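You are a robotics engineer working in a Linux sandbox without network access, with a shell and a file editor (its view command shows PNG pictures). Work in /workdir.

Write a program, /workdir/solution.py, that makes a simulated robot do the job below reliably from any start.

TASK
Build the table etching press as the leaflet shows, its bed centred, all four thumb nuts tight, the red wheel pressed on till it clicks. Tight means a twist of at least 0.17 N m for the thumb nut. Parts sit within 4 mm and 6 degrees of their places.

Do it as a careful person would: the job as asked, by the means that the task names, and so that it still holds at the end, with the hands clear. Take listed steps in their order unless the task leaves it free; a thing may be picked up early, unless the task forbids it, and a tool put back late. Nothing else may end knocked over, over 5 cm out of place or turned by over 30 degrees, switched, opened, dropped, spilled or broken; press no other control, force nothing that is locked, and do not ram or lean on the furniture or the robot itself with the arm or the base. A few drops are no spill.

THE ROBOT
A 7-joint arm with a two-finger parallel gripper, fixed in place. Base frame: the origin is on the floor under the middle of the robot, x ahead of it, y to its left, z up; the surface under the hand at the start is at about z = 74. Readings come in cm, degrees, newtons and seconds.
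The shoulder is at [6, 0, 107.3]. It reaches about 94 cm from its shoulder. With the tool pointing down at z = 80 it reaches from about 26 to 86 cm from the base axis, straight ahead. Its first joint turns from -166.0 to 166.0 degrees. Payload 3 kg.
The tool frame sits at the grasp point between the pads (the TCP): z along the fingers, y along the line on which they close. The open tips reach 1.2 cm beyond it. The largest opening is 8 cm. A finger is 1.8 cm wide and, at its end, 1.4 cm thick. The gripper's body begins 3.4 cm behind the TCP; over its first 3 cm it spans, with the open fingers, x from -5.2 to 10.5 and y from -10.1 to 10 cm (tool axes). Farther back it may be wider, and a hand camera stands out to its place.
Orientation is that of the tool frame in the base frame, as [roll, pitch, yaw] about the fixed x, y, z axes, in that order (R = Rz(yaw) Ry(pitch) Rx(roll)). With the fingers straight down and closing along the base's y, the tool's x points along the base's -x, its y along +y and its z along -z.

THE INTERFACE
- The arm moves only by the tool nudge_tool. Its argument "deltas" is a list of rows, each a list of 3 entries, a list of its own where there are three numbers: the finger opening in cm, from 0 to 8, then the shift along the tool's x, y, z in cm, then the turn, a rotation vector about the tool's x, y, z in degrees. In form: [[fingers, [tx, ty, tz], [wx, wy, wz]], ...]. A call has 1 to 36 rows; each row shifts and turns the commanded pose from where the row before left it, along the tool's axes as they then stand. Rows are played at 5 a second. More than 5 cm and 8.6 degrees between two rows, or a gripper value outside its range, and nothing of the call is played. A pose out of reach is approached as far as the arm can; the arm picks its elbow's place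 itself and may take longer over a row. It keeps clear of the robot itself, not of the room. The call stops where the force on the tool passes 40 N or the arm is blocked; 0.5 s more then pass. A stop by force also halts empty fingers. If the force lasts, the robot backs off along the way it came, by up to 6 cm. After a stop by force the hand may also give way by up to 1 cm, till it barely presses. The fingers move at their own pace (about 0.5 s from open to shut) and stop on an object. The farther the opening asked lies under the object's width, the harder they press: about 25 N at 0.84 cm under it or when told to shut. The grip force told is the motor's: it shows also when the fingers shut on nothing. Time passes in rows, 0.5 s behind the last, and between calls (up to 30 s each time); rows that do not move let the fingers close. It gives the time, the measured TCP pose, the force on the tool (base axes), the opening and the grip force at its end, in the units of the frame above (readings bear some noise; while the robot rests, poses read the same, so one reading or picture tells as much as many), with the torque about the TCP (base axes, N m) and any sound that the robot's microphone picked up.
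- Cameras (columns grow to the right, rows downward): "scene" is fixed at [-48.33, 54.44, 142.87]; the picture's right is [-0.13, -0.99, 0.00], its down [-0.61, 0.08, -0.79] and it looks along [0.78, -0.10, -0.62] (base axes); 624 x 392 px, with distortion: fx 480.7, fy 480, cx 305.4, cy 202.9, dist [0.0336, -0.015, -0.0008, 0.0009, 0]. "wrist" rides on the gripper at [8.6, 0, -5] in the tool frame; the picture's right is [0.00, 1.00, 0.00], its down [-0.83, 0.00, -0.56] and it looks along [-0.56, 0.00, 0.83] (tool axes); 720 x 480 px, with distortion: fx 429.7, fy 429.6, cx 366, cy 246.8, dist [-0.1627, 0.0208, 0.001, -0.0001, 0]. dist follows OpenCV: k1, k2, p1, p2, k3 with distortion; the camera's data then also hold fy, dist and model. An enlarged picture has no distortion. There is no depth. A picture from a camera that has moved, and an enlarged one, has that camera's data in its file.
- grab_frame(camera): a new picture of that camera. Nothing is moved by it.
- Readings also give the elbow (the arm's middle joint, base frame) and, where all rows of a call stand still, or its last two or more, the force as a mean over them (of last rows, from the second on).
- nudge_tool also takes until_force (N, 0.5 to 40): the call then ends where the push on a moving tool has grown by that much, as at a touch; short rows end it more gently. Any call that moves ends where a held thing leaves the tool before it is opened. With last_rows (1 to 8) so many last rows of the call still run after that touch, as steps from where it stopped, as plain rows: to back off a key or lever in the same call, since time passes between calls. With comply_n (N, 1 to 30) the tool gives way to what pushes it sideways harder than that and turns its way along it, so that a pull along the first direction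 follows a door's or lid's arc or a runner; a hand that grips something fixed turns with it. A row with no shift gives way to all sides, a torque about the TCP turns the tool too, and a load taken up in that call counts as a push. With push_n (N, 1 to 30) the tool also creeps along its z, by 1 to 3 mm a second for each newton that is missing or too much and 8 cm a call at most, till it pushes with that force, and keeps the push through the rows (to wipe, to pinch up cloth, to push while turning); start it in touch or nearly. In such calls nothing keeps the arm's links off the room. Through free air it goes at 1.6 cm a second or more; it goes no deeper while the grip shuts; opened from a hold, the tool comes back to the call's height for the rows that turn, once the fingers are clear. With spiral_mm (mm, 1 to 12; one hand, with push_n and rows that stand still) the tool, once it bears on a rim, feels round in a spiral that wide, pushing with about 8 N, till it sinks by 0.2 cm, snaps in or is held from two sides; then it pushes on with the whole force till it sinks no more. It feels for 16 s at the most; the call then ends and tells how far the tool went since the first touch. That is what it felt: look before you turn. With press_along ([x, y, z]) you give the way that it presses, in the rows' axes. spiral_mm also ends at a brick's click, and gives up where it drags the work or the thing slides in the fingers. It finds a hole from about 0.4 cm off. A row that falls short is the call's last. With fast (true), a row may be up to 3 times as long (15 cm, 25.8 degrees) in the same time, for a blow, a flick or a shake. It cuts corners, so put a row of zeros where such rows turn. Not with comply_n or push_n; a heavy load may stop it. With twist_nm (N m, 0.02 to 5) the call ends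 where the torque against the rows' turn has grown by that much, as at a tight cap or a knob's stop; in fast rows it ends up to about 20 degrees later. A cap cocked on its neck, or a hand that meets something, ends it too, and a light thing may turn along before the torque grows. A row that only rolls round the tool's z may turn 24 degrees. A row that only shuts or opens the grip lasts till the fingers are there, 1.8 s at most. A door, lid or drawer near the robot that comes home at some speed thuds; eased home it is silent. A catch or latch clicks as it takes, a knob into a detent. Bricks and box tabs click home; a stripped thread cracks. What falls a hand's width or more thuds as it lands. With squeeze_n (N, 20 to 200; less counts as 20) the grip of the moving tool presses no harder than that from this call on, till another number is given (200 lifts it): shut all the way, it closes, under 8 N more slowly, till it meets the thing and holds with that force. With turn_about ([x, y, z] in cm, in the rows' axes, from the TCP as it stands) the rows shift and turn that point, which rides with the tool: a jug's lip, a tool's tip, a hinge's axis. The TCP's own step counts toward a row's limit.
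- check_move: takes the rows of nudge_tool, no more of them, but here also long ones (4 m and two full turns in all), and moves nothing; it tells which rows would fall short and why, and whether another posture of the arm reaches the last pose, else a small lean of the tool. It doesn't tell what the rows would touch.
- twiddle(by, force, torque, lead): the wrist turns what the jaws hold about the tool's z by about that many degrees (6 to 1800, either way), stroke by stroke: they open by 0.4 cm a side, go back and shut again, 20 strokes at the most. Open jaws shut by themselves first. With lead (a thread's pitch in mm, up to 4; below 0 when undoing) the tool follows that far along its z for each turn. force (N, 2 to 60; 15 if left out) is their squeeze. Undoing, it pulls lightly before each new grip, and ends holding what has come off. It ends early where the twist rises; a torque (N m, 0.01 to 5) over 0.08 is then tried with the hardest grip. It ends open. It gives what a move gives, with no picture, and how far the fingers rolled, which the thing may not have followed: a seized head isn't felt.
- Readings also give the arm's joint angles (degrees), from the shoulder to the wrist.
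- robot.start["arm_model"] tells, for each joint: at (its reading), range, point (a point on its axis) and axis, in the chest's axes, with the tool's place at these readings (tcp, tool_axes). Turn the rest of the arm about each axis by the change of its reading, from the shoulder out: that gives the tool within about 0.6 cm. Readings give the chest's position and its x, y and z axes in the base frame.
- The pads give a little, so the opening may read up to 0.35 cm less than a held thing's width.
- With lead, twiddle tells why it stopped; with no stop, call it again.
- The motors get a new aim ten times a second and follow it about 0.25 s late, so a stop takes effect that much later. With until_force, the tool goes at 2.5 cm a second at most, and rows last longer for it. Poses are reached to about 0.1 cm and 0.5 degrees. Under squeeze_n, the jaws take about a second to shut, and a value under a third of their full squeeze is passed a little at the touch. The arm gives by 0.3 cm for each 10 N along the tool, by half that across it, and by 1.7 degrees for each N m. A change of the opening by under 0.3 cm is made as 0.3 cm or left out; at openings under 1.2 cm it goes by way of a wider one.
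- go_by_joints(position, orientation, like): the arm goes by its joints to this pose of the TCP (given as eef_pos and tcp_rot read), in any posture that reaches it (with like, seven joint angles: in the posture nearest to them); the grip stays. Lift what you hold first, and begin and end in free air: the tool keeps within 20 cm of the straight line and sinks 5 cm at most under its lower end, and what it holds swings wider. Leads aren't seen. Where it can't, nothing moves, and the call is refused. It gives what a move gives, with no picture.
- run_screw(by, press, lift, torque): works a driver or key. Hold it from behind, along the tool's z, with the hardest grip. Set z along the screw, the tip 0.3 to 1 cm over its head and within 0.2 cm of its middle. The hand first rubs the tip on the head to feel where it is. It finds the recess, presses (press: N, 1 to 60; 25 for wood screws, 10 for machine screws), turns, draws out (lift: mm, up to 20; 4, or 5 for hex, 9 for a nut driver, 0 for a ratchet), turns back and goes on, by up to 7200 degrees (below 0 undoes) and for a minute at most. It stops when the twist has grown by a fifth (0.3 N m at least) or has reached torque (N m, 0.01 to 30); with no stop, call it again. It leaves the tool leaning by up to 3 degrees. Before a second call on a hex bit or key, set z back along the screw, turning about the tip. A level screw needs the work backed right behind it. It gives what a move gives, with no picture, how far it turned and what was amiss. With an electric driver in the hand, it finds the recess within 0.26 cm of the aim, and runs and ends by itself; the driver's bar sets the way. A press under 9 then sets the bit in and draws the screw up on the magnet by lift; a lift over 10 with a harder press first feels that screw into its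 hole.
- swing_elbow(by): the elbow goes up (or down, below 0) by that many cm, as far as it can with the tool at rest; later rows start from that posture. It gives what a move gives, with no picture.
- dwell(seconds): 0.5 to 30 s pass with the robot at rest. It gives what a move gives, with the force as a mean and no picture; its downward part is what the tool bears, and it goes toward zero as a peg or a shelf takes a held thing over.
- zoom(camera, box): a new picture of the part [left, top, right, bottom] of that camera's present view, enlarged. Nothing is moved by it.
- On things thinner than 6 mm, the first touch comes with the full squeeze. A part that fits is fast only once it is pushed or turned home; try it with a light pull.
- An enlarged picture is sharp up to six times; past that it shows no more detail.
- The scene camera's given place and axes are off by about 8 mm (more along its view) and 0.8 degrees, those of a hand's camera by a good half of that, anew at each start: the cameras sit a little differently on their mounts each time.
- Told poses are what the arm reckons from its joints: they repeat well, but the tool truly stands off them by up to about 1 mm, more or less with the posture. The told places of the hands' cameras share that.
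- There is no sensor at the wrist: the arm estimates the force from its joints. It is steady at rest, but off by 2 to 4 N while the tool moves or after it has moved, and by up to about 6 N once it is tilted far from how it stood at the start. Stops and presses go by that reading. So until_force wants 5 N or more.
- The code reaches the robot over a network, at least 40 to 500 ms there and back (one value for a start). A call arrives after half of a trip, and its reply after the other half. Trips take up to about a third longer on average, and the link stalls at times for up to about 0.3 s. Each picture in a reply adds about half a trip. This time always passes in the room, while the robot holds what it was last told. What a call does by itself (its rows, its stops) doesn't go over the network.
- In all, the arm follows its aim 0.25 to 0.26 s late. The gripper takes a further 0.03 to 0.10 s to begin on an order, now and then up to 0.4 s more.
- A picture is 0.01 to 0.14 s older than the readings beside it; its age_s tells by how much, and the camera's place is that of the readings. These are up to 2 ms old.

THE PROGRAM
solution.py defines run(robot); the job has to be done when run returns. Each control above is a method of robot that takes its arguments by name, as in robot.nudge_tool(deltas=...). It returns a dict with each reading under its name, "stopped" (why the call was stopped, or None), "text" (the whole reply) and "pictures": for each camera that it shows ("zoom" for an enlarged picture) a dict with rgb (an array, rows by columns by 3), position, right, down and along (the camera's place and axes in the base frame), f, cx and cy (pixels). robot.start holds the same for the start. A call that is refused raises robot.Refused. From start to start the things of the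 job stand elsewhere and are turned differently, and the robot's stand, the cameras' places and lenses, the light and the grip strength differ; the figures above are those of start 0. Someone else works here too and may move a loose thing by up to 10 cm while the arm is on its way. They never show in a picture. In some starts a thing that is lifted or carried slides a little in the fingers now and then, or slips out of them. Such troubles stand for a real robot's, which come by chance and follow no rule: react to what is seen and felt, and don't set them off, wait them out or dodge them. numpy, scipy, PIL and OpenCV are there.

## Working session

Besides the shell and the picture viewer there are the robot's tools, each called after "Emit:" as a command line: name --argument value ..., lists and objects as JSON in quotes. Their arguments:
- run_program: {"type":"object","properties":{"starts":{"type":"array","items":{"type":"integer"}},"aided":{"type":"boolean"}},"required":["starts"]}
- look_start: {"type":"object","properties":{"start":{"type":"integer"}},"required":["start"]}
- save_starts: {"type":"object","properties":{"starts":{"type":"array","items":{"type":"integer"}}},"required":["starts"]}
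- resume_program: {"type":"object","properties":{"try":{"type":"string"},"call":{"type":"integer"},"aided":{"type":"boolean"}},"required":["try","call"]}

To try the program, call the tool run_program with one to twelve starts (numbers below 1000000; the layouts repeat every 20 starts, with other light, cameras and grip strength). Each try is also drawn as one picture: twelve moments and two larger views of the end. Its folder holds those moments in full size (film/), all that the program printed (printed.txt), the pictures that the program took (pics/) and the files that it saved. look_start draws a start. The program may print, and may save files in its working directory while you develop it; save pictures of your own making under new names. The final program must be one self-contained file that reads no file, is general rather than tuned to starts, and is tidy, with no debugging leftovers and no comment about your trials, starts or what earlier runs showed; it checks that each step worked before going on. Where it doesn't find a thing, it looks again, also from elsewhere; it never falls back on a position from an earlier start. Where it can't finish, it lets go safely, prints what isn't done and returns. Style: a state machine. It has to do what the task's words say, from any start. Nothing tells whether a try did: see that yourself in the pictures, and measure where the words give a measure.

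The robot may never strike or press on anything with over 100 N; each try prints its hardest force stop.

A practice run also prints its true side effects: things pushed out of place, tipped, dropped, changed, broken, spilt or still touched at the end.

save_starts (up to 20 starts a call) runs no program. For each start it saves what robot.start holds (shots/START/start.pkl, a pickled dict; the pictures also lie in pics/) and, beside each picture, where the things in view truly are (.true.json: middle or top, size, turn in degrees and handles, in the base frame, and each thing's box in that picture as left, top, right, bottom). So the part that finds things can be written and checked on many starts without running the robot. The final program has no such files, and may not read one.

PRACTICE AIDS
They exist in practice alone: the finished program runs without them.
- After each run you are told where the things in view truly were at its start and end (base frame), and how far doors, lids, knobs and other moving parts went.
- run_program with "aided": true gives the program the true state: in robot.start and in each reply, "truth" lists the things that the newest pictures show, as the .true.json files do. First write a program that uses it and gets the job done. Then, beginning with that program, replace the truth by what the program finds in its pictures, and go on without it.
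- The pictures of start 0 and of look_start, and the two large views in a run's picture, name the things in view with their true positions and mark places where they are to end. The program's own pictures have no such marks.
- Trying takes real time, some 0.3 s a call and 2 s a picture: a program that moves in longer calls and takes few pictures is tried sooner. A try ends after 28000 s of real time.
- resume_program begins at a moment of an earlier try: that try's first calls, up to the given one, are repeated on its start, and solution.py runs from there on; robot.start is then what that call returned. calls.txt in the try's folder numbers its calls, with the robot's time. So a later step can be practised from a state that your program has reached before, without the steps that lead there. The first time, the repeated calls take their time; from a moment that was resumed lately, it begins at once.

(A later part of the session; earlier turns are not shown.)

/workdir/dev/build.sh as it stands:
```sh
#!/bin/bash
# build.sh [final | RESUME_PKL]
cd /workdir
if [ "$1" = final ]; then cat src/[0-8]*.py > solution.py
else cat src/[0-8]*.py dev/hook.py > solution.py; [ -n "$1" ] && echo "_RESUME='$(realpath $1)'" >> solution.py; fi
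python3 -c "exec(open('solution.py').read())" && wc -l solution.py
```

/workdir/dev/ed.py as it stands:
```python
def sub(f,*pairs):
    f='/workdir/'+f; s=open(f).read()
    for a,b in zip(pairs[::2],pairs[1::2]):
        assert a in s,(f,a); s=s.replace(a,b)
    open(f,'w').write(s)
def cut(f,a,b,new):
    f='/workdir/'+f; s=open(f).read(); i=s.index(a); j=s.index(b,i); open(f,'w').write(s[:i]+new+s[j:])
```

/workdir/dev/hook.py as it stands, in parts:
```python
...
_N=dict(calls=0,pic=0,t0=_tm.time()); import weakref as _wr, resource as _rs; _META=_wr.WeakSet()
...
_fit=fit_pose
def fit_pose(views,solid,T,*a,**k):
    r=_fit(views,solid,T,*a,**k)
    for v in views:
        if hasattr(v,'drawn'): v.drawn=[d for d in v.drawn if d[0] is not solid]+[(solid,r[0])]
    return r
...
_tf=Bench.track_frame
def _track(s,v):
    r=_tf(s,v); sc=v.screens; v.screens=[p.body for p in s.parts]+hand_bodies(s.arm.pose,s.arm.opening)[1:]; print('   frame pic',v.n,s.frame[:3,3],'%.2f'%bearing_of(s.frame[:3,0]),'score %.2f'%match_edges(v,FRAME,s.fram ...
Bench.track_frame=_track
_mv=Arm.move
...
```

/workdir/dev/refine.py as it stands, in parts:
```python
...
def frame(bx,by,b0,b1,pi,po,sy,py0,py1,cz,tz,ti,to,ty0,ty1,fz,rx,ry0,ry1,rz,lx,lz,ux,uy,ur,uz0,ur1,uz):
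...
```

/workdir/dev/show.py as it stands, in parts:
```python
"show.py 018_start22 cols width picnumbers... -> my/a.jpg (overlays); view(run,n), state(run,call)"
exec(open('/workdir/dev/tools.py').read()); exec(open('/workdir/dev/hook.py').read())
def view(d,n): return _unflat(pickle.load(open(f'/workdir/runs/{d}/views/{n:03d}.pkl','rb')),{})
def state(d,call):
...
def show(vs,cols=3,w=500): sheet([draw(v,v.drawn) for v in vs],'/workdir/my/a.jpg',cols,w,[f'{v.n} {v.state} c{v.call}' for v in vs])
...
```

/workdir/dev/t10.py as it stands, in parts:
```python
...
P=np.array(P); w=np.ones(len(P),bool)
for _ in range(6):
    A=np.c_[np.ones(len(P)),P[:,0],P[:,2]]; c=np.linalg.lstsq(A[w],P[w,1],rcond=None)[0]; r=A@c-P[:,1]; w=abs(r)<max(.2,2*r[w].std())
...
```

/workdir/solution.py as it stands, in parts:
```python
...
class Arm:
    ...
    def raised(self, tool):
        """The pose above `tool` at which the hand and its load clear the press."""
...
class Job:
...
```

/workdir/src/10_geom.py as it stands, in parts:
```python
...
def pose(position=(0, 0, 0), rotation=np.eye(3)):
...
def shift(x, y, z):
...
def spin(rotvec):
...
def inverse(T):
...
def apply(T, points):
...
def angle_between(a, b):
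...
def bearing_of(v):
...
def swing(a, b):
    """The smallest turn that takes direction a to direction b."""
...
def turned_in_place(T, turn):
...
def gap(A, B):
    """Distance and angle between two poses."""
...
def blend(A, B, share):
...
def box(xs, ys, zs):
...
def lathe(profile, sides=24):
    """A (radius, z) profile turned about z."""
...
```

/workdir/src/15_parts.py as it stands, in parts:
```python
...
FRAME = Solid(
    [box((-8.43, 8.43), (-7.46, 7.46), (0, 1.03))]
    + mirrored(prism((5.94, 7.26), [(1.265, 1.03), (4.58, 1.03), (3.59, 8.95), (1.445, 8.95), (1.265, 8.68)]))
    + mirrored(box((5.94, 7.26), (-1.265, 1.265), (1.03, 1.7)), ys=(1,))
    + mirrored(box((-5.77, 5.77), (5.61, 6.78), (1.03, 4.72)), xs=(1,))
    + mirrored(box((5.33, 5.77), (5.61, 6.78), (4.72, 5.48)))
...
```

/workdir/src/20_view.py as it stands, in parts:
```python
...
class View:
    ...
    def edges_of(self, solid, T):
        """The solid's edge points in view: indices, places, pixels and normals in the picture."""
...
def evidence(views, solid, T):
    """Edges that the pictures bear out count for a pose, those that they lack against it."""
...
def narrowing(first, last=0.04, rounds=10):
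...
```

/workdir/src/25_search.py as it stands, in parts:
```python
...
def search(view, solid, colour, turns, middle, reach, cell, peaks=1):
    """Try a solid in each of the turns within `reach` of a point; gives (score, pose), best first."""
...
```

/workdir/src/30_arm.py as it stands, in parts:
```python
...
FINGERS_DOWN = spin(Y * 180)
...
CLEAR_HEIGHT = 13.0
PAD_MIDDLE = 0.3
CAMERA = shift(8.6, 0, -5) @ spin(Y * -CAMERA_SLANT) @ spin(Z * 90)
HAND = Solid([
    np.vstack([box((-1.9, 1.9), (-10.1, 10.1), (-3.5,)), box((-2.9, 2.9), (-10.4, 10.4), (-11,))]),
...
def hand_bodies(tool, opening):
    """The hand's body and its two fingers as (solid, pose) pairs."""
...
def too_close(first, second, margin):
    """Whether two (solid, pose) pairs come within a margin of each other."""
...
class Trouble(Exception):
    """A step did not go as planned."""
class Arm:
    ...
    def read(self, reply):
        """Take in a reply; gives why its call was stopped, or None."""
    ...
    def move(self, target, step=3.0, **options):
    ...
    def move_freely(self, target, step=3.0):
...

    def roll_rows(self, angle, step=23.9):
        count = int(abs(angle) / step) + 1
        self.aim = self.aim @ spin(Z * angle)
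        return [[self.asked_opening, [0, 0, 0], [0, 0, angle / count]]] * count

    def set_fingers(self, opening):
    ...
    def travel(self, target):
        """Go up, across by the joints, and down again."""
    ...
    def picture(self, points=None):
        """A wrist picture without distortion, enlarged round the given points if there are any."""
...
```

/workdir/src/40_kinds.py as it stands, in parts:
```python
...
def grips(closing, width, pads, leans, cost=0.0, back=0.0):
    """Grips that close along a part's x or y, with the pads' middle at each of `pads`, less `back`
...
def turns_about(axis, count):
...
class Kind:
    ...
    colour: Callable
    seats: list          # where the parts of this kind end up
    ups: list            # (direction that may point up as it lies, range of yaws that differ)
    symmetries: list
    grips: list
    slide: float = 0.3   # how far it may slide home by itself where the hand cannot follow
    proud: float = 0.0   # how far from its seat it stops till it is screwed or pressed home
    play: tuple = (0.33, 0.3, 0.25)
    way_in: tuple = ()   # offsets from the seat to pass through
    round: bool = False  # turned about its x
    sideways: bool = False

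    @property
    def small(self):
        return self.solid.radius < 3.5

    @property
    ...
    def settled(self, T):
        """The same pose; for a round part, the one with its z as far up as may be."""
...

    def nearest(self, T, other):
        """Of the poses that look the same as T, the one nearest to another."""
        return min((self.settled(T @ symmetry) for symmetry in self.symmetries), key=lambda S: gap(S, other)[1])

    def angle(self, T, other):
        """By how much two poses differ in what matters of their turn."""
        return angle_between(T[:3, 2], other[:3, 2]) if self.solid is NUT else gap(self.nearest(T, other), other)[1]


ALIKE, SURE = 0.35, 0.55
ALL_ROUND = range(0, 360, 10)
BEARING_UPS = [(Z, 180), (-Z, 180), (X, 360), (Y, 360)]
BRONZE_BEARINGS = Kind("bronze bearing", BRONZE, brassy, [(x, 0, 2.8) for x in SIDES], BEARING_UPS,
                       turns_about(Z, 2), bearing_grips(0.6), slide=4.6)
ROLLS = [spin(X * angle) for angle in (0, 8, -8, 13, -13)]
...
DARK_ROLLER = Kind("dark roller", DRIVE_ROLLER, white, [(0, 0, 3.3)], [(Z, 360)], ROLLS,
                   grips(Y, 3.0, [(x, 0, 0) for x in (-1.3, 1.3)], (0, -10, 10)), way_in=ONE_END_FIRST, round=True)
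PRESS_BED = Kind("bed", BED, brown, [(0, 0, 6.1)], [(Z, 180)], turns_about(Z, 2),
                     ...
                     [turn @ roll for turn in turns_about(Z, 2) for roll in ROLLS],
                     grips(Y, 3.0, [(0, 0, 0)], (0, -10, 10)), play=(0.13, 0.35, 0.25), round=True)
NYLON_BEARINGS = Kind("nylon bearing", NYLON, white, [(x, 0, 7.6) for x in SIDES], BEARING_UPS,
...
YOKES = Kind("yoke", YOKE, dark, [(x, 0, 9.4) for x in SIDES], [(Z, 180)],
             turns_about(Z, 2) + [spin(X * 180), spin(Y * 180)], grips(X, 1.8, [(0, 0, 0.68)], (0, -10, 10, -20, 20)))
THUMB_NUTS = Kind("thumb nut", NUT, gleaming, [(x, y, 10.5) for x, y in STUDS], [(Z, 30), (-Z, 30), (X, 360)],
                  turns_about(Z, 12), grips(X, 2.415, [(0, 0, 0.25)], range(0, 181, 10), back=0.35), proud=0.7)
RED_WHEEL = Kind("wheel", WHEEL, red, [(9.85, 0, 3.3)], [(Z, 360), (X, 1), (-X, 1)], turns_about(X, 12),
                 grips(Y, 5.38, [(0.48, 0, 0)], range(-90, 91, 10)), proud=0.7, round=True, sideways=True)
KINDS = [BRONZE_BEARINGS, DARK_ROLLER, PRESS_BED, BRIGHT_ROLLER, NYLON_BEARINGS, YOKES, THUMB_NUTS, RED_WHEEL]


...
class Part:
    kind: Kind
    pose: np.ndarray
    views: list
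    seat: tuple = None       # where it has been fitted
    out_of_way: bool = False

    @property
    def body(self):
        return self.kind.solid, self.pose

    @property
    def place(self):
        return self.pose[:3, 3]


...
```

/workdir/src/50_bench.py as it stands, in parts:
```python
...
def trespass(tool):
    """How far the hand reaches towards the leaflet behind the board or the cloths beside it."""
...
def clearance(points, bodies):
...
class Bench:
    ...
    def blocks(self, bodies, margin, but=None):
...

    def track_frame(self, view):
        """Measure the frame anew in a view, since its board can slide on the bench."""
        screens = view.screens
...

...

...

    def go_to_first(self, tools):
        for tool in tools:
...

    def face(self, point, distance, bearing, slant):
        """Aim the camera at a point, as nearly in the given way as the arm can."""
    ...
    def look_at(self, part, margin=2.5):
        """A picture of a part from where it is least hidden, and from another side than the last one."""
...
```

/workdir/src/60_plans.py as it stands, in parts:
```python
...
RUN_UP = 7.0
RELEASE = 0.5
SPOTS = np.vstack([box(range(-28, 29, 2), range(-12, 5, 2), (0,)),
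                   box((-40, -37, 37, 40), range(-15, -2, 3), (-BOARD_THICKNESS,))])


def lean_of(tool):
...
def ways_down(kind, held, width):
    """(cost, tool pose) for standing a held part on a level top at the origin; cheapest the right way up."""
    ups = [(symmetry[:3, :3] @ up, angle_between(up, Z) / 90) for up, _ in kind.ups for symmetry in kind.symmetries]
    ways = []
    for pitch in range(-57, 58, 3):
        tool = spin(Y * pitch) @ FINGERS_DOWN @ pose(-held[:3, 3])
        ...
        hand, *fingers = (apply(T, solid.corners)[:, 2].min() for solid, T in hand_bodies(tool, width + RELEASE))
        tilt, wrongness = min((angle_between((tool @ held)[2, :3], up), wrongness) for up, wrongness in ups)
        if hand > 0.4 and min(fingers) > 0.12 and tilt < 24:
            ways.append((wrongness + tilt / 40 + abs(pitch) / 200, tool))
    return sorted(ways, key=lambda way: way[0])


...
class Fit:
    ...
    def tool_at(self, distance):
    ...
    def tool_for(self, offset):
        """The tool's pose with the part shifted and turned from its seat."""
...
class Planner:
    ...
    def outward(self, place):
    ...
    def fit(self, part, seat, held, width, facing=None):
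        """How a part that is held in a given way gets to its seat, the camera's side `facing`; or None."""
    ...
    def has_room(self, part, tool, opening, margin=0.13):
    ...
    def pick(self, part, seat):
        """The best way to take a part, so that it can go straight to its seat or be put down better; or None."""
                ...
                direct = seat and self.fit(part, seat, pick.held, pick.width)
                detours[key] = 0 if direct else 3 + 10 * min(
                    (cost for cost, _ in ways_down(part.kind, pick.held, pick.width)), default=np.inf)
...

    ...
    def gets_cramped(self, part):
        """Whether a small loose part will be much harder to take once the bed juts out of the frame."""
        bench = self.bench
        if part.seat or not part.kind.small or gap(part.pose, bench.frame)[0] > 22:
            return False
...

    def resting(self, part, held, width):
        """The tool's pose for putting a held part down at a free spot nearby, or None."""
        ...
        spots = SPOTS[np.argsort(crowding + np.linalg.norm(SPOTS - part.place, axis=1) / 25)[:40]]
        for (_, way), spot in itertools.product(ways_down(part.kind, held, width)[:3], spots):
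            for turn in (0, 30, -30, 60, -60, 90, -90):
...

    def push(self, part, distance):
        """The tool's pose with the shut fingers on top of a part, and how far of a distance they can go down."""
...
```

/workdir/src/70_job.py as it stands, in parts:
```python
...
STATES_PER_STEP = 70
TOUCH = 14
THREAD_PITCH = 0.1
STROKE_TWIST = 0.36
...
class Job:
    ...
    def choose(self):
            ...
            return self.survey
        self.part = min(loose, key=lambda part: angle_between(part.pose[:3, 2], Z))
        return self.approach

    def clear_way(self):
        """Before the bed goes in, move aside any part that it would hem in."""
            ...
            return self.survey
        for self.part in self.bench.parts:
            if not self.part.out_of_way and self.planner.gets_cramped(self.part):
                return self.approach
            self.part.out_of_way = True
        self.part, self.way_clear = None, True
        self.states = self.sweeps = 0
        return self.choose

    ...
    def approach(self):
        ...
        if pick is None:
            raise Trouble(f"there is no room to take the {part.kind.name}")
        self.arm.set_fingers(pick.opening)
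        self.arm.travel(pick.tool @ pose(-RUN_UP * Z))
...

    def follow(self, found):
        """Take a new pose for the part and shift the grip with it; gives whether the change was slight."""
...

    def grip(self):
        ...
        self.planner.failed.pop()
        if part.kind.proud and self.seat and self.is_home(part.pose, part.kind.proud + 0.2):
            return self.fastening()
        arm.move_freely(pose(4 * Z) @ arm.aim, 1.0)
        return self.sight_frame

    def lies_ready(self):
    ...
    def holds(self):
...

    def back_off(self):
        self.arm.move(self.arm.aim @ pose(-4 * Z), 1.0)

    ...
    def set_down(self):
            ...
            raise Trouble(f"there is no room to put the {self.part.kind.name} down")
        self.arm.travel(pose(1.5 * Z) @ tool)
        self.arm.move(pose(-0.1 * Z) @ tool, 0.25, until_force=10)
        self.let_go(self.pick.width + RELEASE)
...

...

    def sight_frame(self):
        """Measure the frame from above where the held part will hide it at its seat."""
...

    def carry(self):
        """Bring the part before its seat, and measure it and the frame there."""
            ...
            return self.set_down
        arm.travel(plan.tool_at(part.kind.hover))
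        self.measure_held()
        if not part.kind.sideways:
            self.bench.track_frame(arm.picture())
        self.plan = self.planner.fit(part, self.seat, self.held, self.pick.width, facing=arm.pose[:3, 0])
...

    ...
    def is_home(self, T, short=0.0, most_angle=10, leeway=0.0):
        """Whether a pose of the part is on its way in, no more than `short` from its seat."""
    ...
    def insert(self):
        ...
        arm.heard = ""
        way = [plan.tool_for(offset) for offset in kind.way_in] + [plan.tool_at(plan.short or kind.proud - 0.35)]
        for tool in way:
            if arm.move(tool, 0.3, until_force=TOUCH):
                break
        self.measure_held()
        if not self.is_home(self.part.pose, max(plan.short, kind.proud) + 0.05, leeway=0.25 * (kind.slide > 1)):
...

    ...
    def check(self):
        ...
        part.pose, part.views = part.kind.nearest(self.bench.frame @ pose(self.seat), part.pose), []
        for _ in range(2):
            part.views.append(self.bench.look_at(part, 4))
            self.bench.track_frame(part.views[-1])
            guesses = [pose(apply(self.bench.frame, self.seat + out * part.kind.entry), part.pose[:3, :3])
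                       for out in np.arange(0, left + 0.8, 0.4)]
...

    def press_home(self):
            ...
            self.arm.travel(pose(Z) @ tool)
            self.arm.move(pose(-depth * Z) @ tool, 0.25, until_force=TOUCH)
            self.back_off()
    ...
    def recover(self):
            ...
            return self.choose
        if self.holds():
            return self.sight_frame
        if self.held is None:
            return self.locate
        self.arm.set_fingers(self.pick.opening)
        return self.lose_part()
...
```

View /workdir/my/a.jpg

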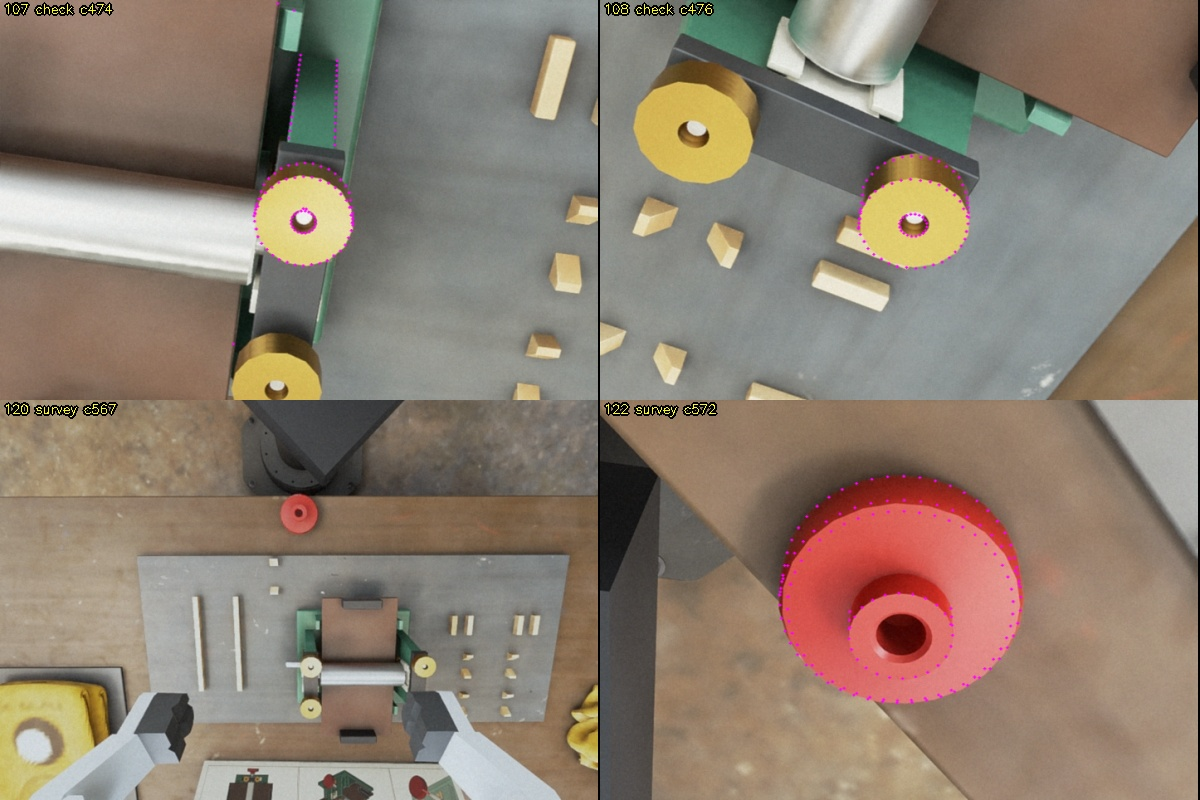

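```bash
cd /workdir; cp -r src src_019; python3 - <<'E'
exec(open('dev/ed.py').read())
cut('src/50_bench.py','    def track_frame(self','    def go_to_first','''    def track_frame(self):
        """Measure the frame anew in a wide picture, since its board can slide on the bench."""
        view = self.arm.picture()
        view.screens += [part.body for part in self.parts]
        last = pose(-self.frame[2, 3] * Z) @ self.frame
        if len(view.edges_of(FRAME, last)[0]) < 120:
            return

        def fitted(guess, spread):
            return fit_pose([view], FRAME, guess, narrowing(spread), ((spread, spread, 0.02), (0.001, 0.001, 1)))

        found, score = fitted(last, 0.2)
        if score < 0.48:
            turns = [spin(Z * yaw) @ last for yaw in range(-30, 31, 3)]
            guesses = [pose(step) @ last for step in box((-1, 0, 1), (-1, 0, 1), (0,))]
            guesses.append(search(view, FRAME, green, turns, last[:3, 3], 12, 0.3)[0][1])
            found, score = max((fitted(guess, 0.4) for guess in guesses), key=lambda fit: evidence([view], FRAME, fit[0]))
            if score < 0.53:
                return
        found = pose(found[:3, 3]) @ spin(Z * bearing_of(found[:3, 0]))
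        for part in self.parts:
            if part.seat:
                part.pose = found @ inverse(self.frame) @ part.pose
        self.frame = found

    def sight_frame(self):
        self.face(apply(self.frame, (0, 5, 4)), 34, 90, 20)
        self.track_frame()

''')
cut('src/40_kinds.py','    def nearest(self','    def angle(self','''    def nearest(self, T, other):
        """Of the poses that look the same as T, the one nearest to another."""
        alike = [T @ symmetry for symmetry in self.symmetries]
        if self.round:
            alike = [pose(S[:3, 3], (swing(other[:3, 0], S[:3, 0]) @ other)[:3, :3]) for S in alike]
        return min(alike, key=lambda S: gap(S, other)[1])

    def tilt(self, T, up):
        """By how much a pose differs from lying with a given direction up."""
        if self.round:
            return abs(angle_between(T[2, :3], X) - angle_between(up, X))
        return min(angle_between(T[2, :3], symmetry[:3, :3] @ up) for symmetry in self.symmetries)

''')
sub('src/40_kinds.py','''                 grips(Y, 5.38, [(0.48, 0, 0)], range(-90, 91, 10)), proud=0.7, round=True, sideways=True)''',
'''                 grips(Y, 5.38, [(0.48, 0, 0)], range(-90, 91, 10))
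                 + grips(Y, 5.38, [(-0.2, 0, 0)], (-62, -65, -42, -45), cost=0.5),
                 proud=0.7, topples=7, round=True, sideways=True)''',
'''    way_in: tuple''','''    topples: float = 24  # the tilt from which it no longer falls back on to its base
    way_in: tuple''')
sub('src/60_plans.py','''    ups = [(symmetry[:3, :3] @ up, angle_between(up, Z) / 90) for up, _ in kind.ups for symmetry in kind.symmetries]
''','','range(-57, 58, 3)','range(-63, 64, 3)',
'''        tilt, wrongness = min((angle_between((tool @ held)[2, :3], up), wrongness) for up, wrongness in ups)
        if hand > 0.4 and min(fingers) > 0.12 and tilt < 24:
            ways.append((wrongness + tilt / 40 + abs(pitch) / 200, tool))
''','''        if hand > 0.4 and min(fingers) > 0.12:
            tilt, wrongness = min((kind.tilt(tool @ held, up), angle_between(up, Z) / 90) for up, _ in kind.ups)
            if tilt < kind.topples:
                ways.append((wrongness + tilt / 40 + abs(pitch) / 200, tool))
''','''    def push(self''','''    def is_free(self, part, held, width, start, end):
        """Whether the hand can take its part the short, straight way from one pose to another."""
        if not np.less(gap(start, end), (20, 50)).all():
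            return False
        joints = self.bench.arm.joints
        for share in np.linspace(0, 1, 20):
            tool = blend(start, end, share)
            joints = self.bench.arm.kinematics.follow(tool, joints, margin=8)
            bodies = hand_bodies(tool, width) + [(part.kind.solid, tool @ held)]
            if joints is None or self.bench.blocks(bodies, 0.6, part):
                return False
        return True

    def push(self''')
cut('src/70_job.py','    def sight_frame(self):','    def carry(self):','')
sub('src/70_job.py','''        arm.move_freely(pose(4 * Z) @ arm.aim, 1.0)
        return self.sight_frame
''','''        arm.move_freely(pose(4 * Z) @ arm.aim, 1.0)
        return self.carry
''','''        if self.holds():
            return self.sight_frame
''','''        if self.holds():
            if self.part.kind.sideways:
                self.bench.sight_frame()
            return self.carry
''','self.bench.track_frame(arm.picture())','self.bench.track_frame()',
'''        for _ in range(2):
            part.views.append(self.bench.look_at(part, 4))
            self.bench.track_frame(part.views[-1])
''','''        for in_doubt in (False, True):
            part.views.append(self.bench.look_at(part, 4))
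            if in_doubt:
                self.bench.track_frame()
''','''        self.part = min(loose, key=lambda part: angle_between(part.pose[:3, 2], Z))
''','''        self.part = min(loose, key=lambda part: angle_between(part.pose[:3, 2], Z))
        if self.part.kind.sideways:
            self.bench.sight_frame()
''','self.is_home(part.pose, part.kind.proud + 0.2):','self.is_home(part.pose, part.kind.proud, leeway=0.2):',
'''        self.arm.travel(pose(1.5 * Z) @ tool)
        self.arm.move(pose(-0.1''','''        self.bring(pose(1.5 * Z) @ tool)
        self.arm.move(pose(-0.1''','''        arm.travel(plan.tool_at(part.kind.hover))
''','''        self.bring(plan.tool_at(part.kind.hover))
''','''    def back_off(self):
''','''    def bring(self, tool):
        """Take the held part to a pose of the tool: low where the way is short and free, else over the press."""
        arm, above = self.arm, pose(3 * Z) @ tool
        far = gap(arm.aim, tool)[0] > 3
        if far and not arm.adrift and self.planner.is_free(self.part, self.held, self.pick.width, arm.aim, above):
            arm.move_freely(above, 1.5)
            arm.move_freely(tool, 1.5)
        else:
            arm.travel(tool)

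    def back_off(self):
''')
cut('dev/hook.py','def _track(s,v):','Bench.track_frame=_track','''def _track(s):
    _N['sc']=(0,0); _tf(s); print('   frame pic',_N['pic'],s.frame[:3,3],'%.2f'%bearing_of(s.frame[:3,0]),'n %d score %.2f'%_N['sc'])
''')
sub('dev/hook.py',"    r=_fit(views,solid,T,*a,**k)\n","    r=_fit(views,solid,T,*a,**k)\n    if solid is FRAME and _N.get('sc')==(0,0): _N['sc']=(len(views[0].edges_of(solid,r[0])[0]),r[1])\n")
E
cat > dev/t15.py <<'E'
"offline recovery planning for dropped parts"
exec(open('/workdir/dev/show.py').read())
import re,io,contextlib,time
Planner.pick=_pp_
rng=np.random.default_rng(int(sys.argv[2]) if len(sys.argv)>2 else 0)
def drop(s,p,T):
    T=pose(T[:3,3]*(1,1,0)+14*Z,T[:3,:3]); B=s.bench.bodies(p)
    while True:
        c=clearance(apply(T,p.kind.solid.skin),B).min()
        if c<.01: return T
        T=pose(-max(c,.01)*Z)@T
for ki in map(int,sys.argv[1].split(',')):
  kind=KINDS[ki]
  for up,_ in kind.ups:
    res=[]
    for d in ('019_start46','017_start23','019_start45','019_start41'):
        c=int(re.findall(r'== choose call (\d+)',open(f'/workdir/runs/{d}/log.txt').read())[3]); s=state(d,c); s.arm.load=np.zeros((0,3))
        s.bench.parts=[p for p in s.bench.parts if p.kind in KINDS[ki+1:]]+[Part(k,pose(q),[],q) for k in KINDS[:ki] for q in k.seats]
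        p=Part(kind,None,[])
        while True:
            p.pose=drop(s,p,shift(rng.uniform(-30,30),rng.uniform(-21,6),0)@spin(Z*rng.uniform(0,360))@swing(up,Z))
            if abs(apply(p.pose,kind.solid.corners)[:,2].min()+.45)<.5: break
        s.bench.parts.append(p); out='(%.0f,%.0f)'%tuple(p.place[:2])
        for n in range(4):
            k=s.planner.pick(p,kind.seats[0])
            if k is None: out+=' NOPICK'; break
            out+=' c%.0f'%k.cost+'m'*(k.margin==0); held=pose((inverse(k.tool)@p.pose)[:3,3],k.held[:3,:3])
            if s.planner.fit(p,kind.seats[0],held,k.width): out+=' fit'; break
            t=s.planner.resting(p,held,k.width)
            if t is None: out+=' NOREST'; break
            T=t@held; tilt,i=min((kind.tilt(T,u),i) for i,(u,_) in enumerate(kind.ups)); out+='/t%.0f'%tilt
            if kind.round: T=kind.settled(T)
            u=max(((T@S)[:3,:3]@kind.ups[i][0] for S in kind.symmetries),key=lambda u:u[2]); p.pose=drop(s,p,turned_in_place(T,swing(u,Z)))
        else: out+=' LOOP'
        res.append(out)
    print(kind.name,up,' | '.join(res),flush=True)
E
(timeout 560 python3 dev/t15.py 7,6,5,2 > /tmp/a.txt 2>&1 &); timeout 560 python3 dev/t15.py 0,4,1,3; sleep 15; cat /tmp/a.txt
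```

```text
bronze bearing [0. 0. 1.] (8,-14) NOPICK | (21,-20) c-0 fit | (-12,-10) c0 fit | (-23,-3) NOPICK
bronze bearing [-0. -0. -1.] (7,-11) c28m/t0 c23/t11 c7/t0 c-0 fit | (29,-2) c29/t16 c14/t19 c-0 fit | (13,-7) NOPICK | (6,-12) c20/t0 c9/t7 c-0 fit
bronze bearing [1. 0. 0.] (23,-15) NOPICK | (-10,-17) c11/t10 c0 fit | (18,-15) NOPICK | (5,-13) c16/t0 c13/t20 c-0 fit
bronze bearing [0. 1. 0.] (27,-9) c12/t17 c-0 fit | (26,-18) c11/t13 c-0 fit | (-21,5) c12/t9 c-0 fit | (19,-8) c8/t0 c-0 fit
nylon bearing [0. 0. 1.] (-28,-1) c-0 fit | (-28,-2) c-0 fit | (15,-7) c10/t1 c-0 fit | (-26,2) c-0 fit
nylon bearing [-0. -0. -1.] (-9,-9) c20/t0 c7/t0 c-0 fit | (4,-14) c24/t6 c13/t16 c-0 fit | (23,-15) c20/t0 c11/t10 c-0 fit | (28,-11) c20/t0 c14/t17 c-0 fit
nylon bearing [1. 0. 0.] (-29,-11) c9/t3 c0 fit | (27,-18) c13/t20 c-0 fit | (-26,-11) c11/t9 c-0 fit | (-11,-14) NOPICK
nylon bearing [0. 1. 0.] (30,-12) c8/t0 c-0 fit | (28,4) c9/t3 c-0 fit | (22,-14) c8/t0 c-0 fit | (5,-16) c15/t0 c8/t4 c-0 fit
dark roller [0. 0. 1.] (1,-19) c1 fit | (-19,-11) NOPICK | (14,-19) c0 fit | (-26,-19) c-0 fit
bright roller [0. 0. 1.] (13,0) NOPICK | (-23,-10) c-0 fit | (4,-18) c0 fit | (27,-16) c-0 fit
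wheel [0. 0. 1.] (8,-14) c4 fit | (-29,1) c1 fit | (26,1) c3 fit | (21,-20) c1 fit
wheel [1. 0. 0.] (-12,-10) c2 fit | (-23,-3) c5 fit | (29,-2) c3 fit | (13,-7) c3 fit
wheel [-1. -0. -0.] (23,-15) c10/t2 c3/t0 c3/t0 c3/t0 LOOP | (-10,-17) c9/t2 c3/t0 c1 fit | (18,-15) c9/t2 c1 fit | (-6,-16) c10/t2 c1 fit
thumb nut [0. 0. 1.] (5,-13) c1 fit | (-24,-4) c-0 fit | (27,-9) c-0 fit | (26,-18) c-0 fit
thumb nut [-0. -0. -1.] (26,5) c33/t0 c33/t0 c33/t0 c33/t0 LOOP | (22,5) c33/t0 c33/t0 c33/t0 c33/t0 LOOP | (-21,5) c33/t0 c33/t0 c33/t0 c33/t0 LOOP | (-28,-1) c33/t0 c33/t0 c33/t0 c33/t0 LOOP
thumb nut [1. 0. 0.] (-28,-2) c18/t0 c15/t0 c15/t0 c15/t0 LOOP | (15,-7) c21/t1 c10/t9 c-0 fit | (-26,2) NOPICK | (-9,-9) c13/t10 c-0 fit
yoke [0. 0. 1.] (4,-14) NOPICK | (23,-15) NOPICK | (-13,-5) NOPICK | (28,-11) c-0 fit
bed [0. 0. 1.] (1,-19) NOPICK | (-29,-18) c-0 fit | (-9,-21) c-0 fit | (21,-21) c-0 fit
```

```bash
cd /workdir; python3 - <<'E'
exec(open('dev/ed.py').read())
sub('src/40_kinds.py','''    out_of_way: bool = False
''','''    set_downs: int = 0
''','''grips(X, 2.415, [(0, 0, 0.25)], range(0, 181, 10), back=0.35), proud=0.7)''',
'''grips(X, 2.415, [(0, 0, 0.25)], range(0, 181, 10), back=0.35)
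                  + grips(X, 2.415, [(0, 0, 0.1)], range(115, 166, 10), cost=0.5, back=0.7), proud=0.7)''',
''' grips(X, 1.8, [(0, 0, 0.68)], (0, -10, 10, -20, 20)))''','''
             grips(X, 1.8, [(0, 0, 0.68)], (0, -10, 10, -20, 20)) + grips(X, 1.8, [(0, 2.4, 0.68)], (0, -20), cost=1))''',
'''grips(Y, 3.0, [(x, 0, 0) for x in (-1.3, 1.3)], (0, -10, 10)), way_in''','''grips(Y, 3.0, [(x, 0, 0) for x in (-1.3, 1.3)], (0, -10, 10, -25, 25)),
                   way_in''','''grips(Y, 3.0, [(0, 0, 0)], (0, -10, 10)),''','''grips(Y, 3.0, [(0, 0, 0)], (0, -10, 10, -25, 25)),''')
sub('src/60_plans.py','''0 if direct else 3 + 10 * min(''','''0 if direct else 3 + 4 * part.set_downs + 10 * min(''',
'''        if part.seat or not part.kind.small or''','''        if part.seat or part.set_downs or not part.kind.small or''',
'box(range(-28, 29, 2), range(-12, 5, 2), (0,))','box(np.arange(-29.3, 30, 2.5), np.arange(-12, 5, 2.5), (0,))')
cut('src/60_plans.py','        for (_, way), spot in itertools.product(ways_down','    def is_free(','''        fallback = None
        for (_, way), spot, turn in itertools.product(ways_down(part.kind, held, width)[:3], spots, TURNS):
            stand = pose(spot) @ spin(Z * (bearing_of(self.outward(spot)) + turn))
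            tool = stand @ way
            if (not trespass(tool) and not any(too_close((solid, tool @ held), other, 0.4) for other in obstacles)
                    and self.has_room(part, tool, width + RELEASE)):
                ready = part.kind.tilt(tool @ held, Z) < 45 and not part.kind.sideways
                if ready or all(not trespass(stand @ T) and self.has_room(part, stand @ T, width) for T in LEANING):
                    return tool
                fallback = tool if fallback is None else fallback
        return fallback

    def shove(self, part):
        """Where the shut fingers begin and end to push a hemmed-in part into the open, or None."""
        bench, solid = self.bench, part.kind.solid
        corners = apply(part.pose, solid.corners) - part.place
        ways = [way for way in lathe([(1, 0)], 16) if abs((part.place + SHOVE * way)[1] + 6) < 14]
        ways.sort(key=lambda way: -clearance(part.place + corners + SHOVE * way, bench.bodies(part)[2:]).mean())
        for way in ways:
            steps = [pose(far * way + 0.3 * Z) for far in np.arange(1, SHOVE + 1)]
            if bench.blocks([(solid, step @ part.pose) for step in steps], 0, part):
                continue
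            for lift, turn in itertools.product((0.3, 1.1), turns_about(Z, 12)):
                tool = turn @ FINGERS_DOWN
                reach = (apply(tool, box((-0.9, 0.9), (-1.5, 1.5), (0,))) @ way).max() + 0.4
                tool[:3, 3] = part.place + way * ((corners @ way).min() - reach) + Z * (corners[:, 2].min() + 1.2 + lift)
                if (lift < np.ptp(corners[:, 2]) - 0.3 and not trespass(tool) and self.has_room(None, tool, 0)
                        and not any(bench.blocks(hand_bodies(step @ tool, 0), 0.35, part) for step in steps)):
                    return tool, pose(SHOVE * way) @ tool
        return None

''')
sub('src/60_plans.py','RELEASE = 0.5\n','''RELEASE = 0.5
SHOVE = 4.0
TURNS = (0, 30, -30, 60, -60, 90, -90)
LEANING = [pose(2 * Z) @ turn @ spin(Y * 48) @ FINGERS_DOWN for turn in turns_about(Z, 2)]
''')
sub('src/70_job.py','''        for self.part in self.bench.parts:
            if not self.part.out_of_way and self.planner.gets_cramped(self.part):
                return self.approach
            self.part.out_of_way = True
        self.part, self.way_clear = None, True
''','''        self.part = next(filter(self.planner.gets_cramped, list(self.bench.parts)), None)
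        if self.part and self.states < STATES_PER_STEP / 2:
            return self.approach
        self.way_clear = True
''','self.part.out_of_way = True\n','self.part.set_downs += 1\n',
'''            raise Trouble(f"there is no room to take the {part.kind.name}")
''','''            return self.shove
''','''    def follow(self, found):''','''    def shove(self):
        """Push a part that the fingers cannot get round into the open."""
        way = self.planner.shove(self.part)
        if way is None:
            raise Trouble(f"there is no room to take the {self.part.kind.name}")
        self.arm.set_fingers(0)
        self.arm.travel(pose(3 * Z) @ way[0])
        self.arm.feel_along(way)
        self.part.pose = pose(0.8 * (self.arm.pose - way[0])[:3, 3] * (1, 1, 0)) @ self.part.pose
        self.back_off()
        return self.locate

    def follow(self, found):''','''        way = [plan.tool_for(offset) for offset in kind.way_in] + [plan.tool_at(plan.short or kind.proud - 0.35)]
        for tool in way:
            if arm.move(tool, 0.3, until_force=TOUCH):
                break
''','''        arm.feel_along([*map(plan.tool_for, kind.way_in), plan.tool_at(plan.short or kind.proud - 0.35)])
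''','self.arm.move(pose(-depth * Z) @ tool, 0.25, until_force=TOUCH)','self.arm.feel_along([pose(-depth * Z) @ tool])','TOUCH = 14\n','')
sub('src/30_arm.py','PAD_MIDDLE = 0.3\n','PAD_MIDDLE = 0.3\nTOUCH = 14\n','''    def roll_rows(''','''    def feel_along(self, targets):
        """Go slowly through poses, as far as a firm touch."""
        for target in targets:
            if self.move(target, 0.3, until_force=TOUCH):
                break

    def roll_rows(''')
sub('dev/t15.py',"            if k is None: out+=' NOPICK'; break\n","""            if k is None:
                w=s.planner.shove(p)
                if w is None: out+=' NOPICK'; break
                out+=' shove'; p.pose=drop(s,p,pose(.85*(w[1]-w[0])[:3,3])@p.pose); continue
""","range(4):","range(6):","T=t@held;","p.set_downs+=1; T=t@held;")
E
(timeout 575 python3 dev/t15.py 7,6,5,2 > /tmp/a.txt 2>&1 &); timeout 500 python3 dev/t15.py 0,4,1,3; sleep 60; cat /tmp/a.txt
```

```text
bronze bearing [0. 0. 1.] (8,-14) shove c0 fit | (21,-20) c-0 fit | (-12,-10) c0 fit | (-23,-3) NOPICK
bronze bearing [-0. -0. -1.] (7,-11) c28m/t0 c24/t1 c17/t7 c-0 fit | (29,-2) c29/t16 c16/t10 c0 fit | (13,-7) NOPICK | (6,-12) c20/t0 c11/t0 c-0 fit
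bronze bearing [1. 0. 0.] (23,-15) shove shove c15/t19 c0 fit | (-10,-17) c11/t10 c0 fit | (18,-15) shove c18/t1 c15/t10 c0 fit | (5,-13) c16/t0 c15/t10 c-0 fit
bronze bearing [0. 1. 0.] (27,-9) c12/t17 c-0 fit | (26,-18) c11/t13 c-0 fit | (-21,5) c12/t9 c-0 fit | (19,-8) c8/t0 c-0 fit
nylon bearing [0. 0. 1.] (-28,-1) c-0 fit | (-28,-2) c-0 fit | (15,-7) c10/t1 c-0 fit | (-26,2) c-0 fit
nylon bearing [-0. -0. -1.] (-9,-9) c20/t0 c11/t0 c-0 fit | (4,-14) c24/t6 c15/t10 c0 fit | (23,-15) c20/t0 c11/t0 c-0 fit | (28,-11) c20/t0 c12/t4 c-0 fit
nylon bearing [1. 0. 0.] (-29,-11) c9/t3 c0 fit | (27,-18) c13/t20 c-0 fit | (-26,-11) c11/t9 c-0 fit | (-11,-14) shove c11/t10 c-0 fit
nylon bearing [0. 1. 0.] (30,-12) c8/t0 c-0 fit | (28,4) c9/t3 c-0 fit | (22,-14) c8/t0 c-0 fit | (5,-16) c15/t0 c11/t0 c-0 fit
dark roller [0. 0. 1.] (1,-19) c1 fit | (-19,-11) shove c-0 fit | (14,-19) c0 fit | (-26,-19) c-0 fit
bright roller [0. 0. 1.] (13,0) shove NOPICK | (-23,-10) c-0 fit | (4,-18) c0 fit | (27,-16) c-0 fit
wheel [0. 0. 1.] (8,-14) c4 fit | (-29,1) c1 fit | (26,1) c3 fit | (21,-20) c1 fit
wheel [1. 0. 0.] (-12,-10) c2 fit | (-23,-3) c5 fit | (29,-2) c3 fit | (13,-7) c3 fit
wheel [-1. -0. -0.] (23,-15) c10/t2 c1 fit | (-10,-17) c9/t2 c2 fit | (18,-15) c9/t2 c1 fit | (-6,-16) c10/t2 c3 fit
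thumb nut [0. 0. 1.] (5,-13) c1 fit | (-24,-4) c-0 fit | (27,-9) c-0 fit | (26,-18) c-0 fit
thumb nut [-0. -0. -1.] (26,5) c23/t11 c14/t10 c-0 fit | (22,5) c23/t12 c13/t10 c-0 fit | (-21,5) c23/t12 c13/t10 c-0 fit | (-28,-1) c24/t11 c16/t20 c-0 fit
thumb nut [1. 0. 0.] (-28,-2) c18/t0 c13/t10 c-0 fit | (15,-7) c19/t1 c16/t20 c-0 fit | (-26,2) shove c11/t9 c-0 fit | (-9,-9) c13/t10 c-0 fit
yoke [0. 0. 1.] (4,-14) NOPICK | (23,-15) c1 fit | (-13,-5) shove shove shove NOPICK | (28,-11) c-0 fit
bed [0. 0. 1.] (1,-19) NOPICK | (-29,-18) c-0 fit | (-9,-21) c-0 fit | (21,-21) c-0 fit
```

```bash
cd /workdir; grep -h -B3 -A7 "left the tool\|has slipped" runs/019_start46/log.txt runs/011_start2/printed.txt runs/013_start7/printed.txt runs/009_start2/printed.txt | grep -v "recover\|not where\|frame pic" | cut -c1-135 | head -24; head -3 runs/019_start46/calls.txt | cut -c1-200
```

```text
== grip call 313 pic 90 t=501 real=602 thumb nut [34.94 -8.85 -0.04] tilt 0
   follow pic 91 True like 0.85 [ 0.01 -0.   -0.03] [-0.1 -0.1  0.2]
== carry call 317 pic 91 t=508 real=608 thumb nut [34.95 -8.85 -0.07] tilt 0
   [call 318 nudge_tool] stop: stopped in row 4: the held thing left the tool; the commanded pose is now the measured one ['heard: thud
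Setback: a move was stopped: stopped in row 4: the held thing left the tool; the commanded pose is now the measured one
== survey call 319 pic 91 t=511 real=611 
   identify pic 93 thumb nut [35.11 -8.8  -0.06] tilt 1 [0.85]
== choose call 325 pic 93 t=518 real=617 
== approach call 325 pic 93 t=518 real=617 thumb nut [31.67 -1.01  0.76] tilt 1
   pick cost -0.3 lean 1 tresp 0.0 margin 0.13 width 2.4 cpu 2.5
--
   follow pic 118 True like 0.61 [0.06 0.01 0.03] [-0.  -1.5 -0.3]
== grip call 556 pic 118 t=1023 real=1566 wheel [ 11.25 -12.39   2.68] tilt 2
   follow pic 119 True like 0.87 [ 0.    0.01 -0.01] [-0.  -0.1  0. ]
   [call 562 go_by_joints] stop: the held thing left the tool; the commanded pose is now the measured one ['heard: thud']
Setback: a move was stopped: the held thing left the tool; the commanded pose is now the measured one
== survey call 563 pic 119 t=1036 real=1586 
   identify pic 121 wheel [  8.05 -21.48   0.9 ] tilt 86 [0.52]
   identify pic 122 wheel [  8.03 -21.23   0.36] tilt 90 [0.54 0.55]
== choose call 572 pic 122 t=1050 real=1599 
== approach call 572 pic 122 t=1050 real=1599 wheel [  8.03 -21.23   0.36] tilt 90
--
   measure_again pic 81 True like 0.55 [-0.03 -0.01 -0.03] [-0.3  0.2 -0. ]
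   held pic 82 0.55 like 0.55 at [1.23 0.   1.41] moved [-0.06 -0.02  0.09] [0.3 1.1 0.1] open 1.97 grip 41.8
1 0.1 s grab_frame
2 2.5 s go_by_joints
3 2.8 s zoom
```

```bash
cd /workdir; cat > dev/e2.py <<'E'
_LIMIT=400
_br=Job.bring
def _bring(s,tool):
    rng=_N.setdefault('rng',np.random.default_rng(int(abs(s.arm.origin[:3,3].sum())*1000)))
    if not getattr(s.part,'rolled',0):
        s.part.rolled=1
        if rng.random()<.3:
            s.arm.move(blend(s.arm.aim,s.arm.raised(s.arm.aim),rng.uniform(.4,1))); s.arm.set_fingers(s.arm.opening+.9); s.arm.set_fingers(0)
            raise Trouble('DEV DROP '+s.part.kind.name)
    return _br(s,tool)
Job.bring=_bring
E
dev/build.sh && cat dev/e2.py >> solution.py
```

```text
1922 solution.py
```

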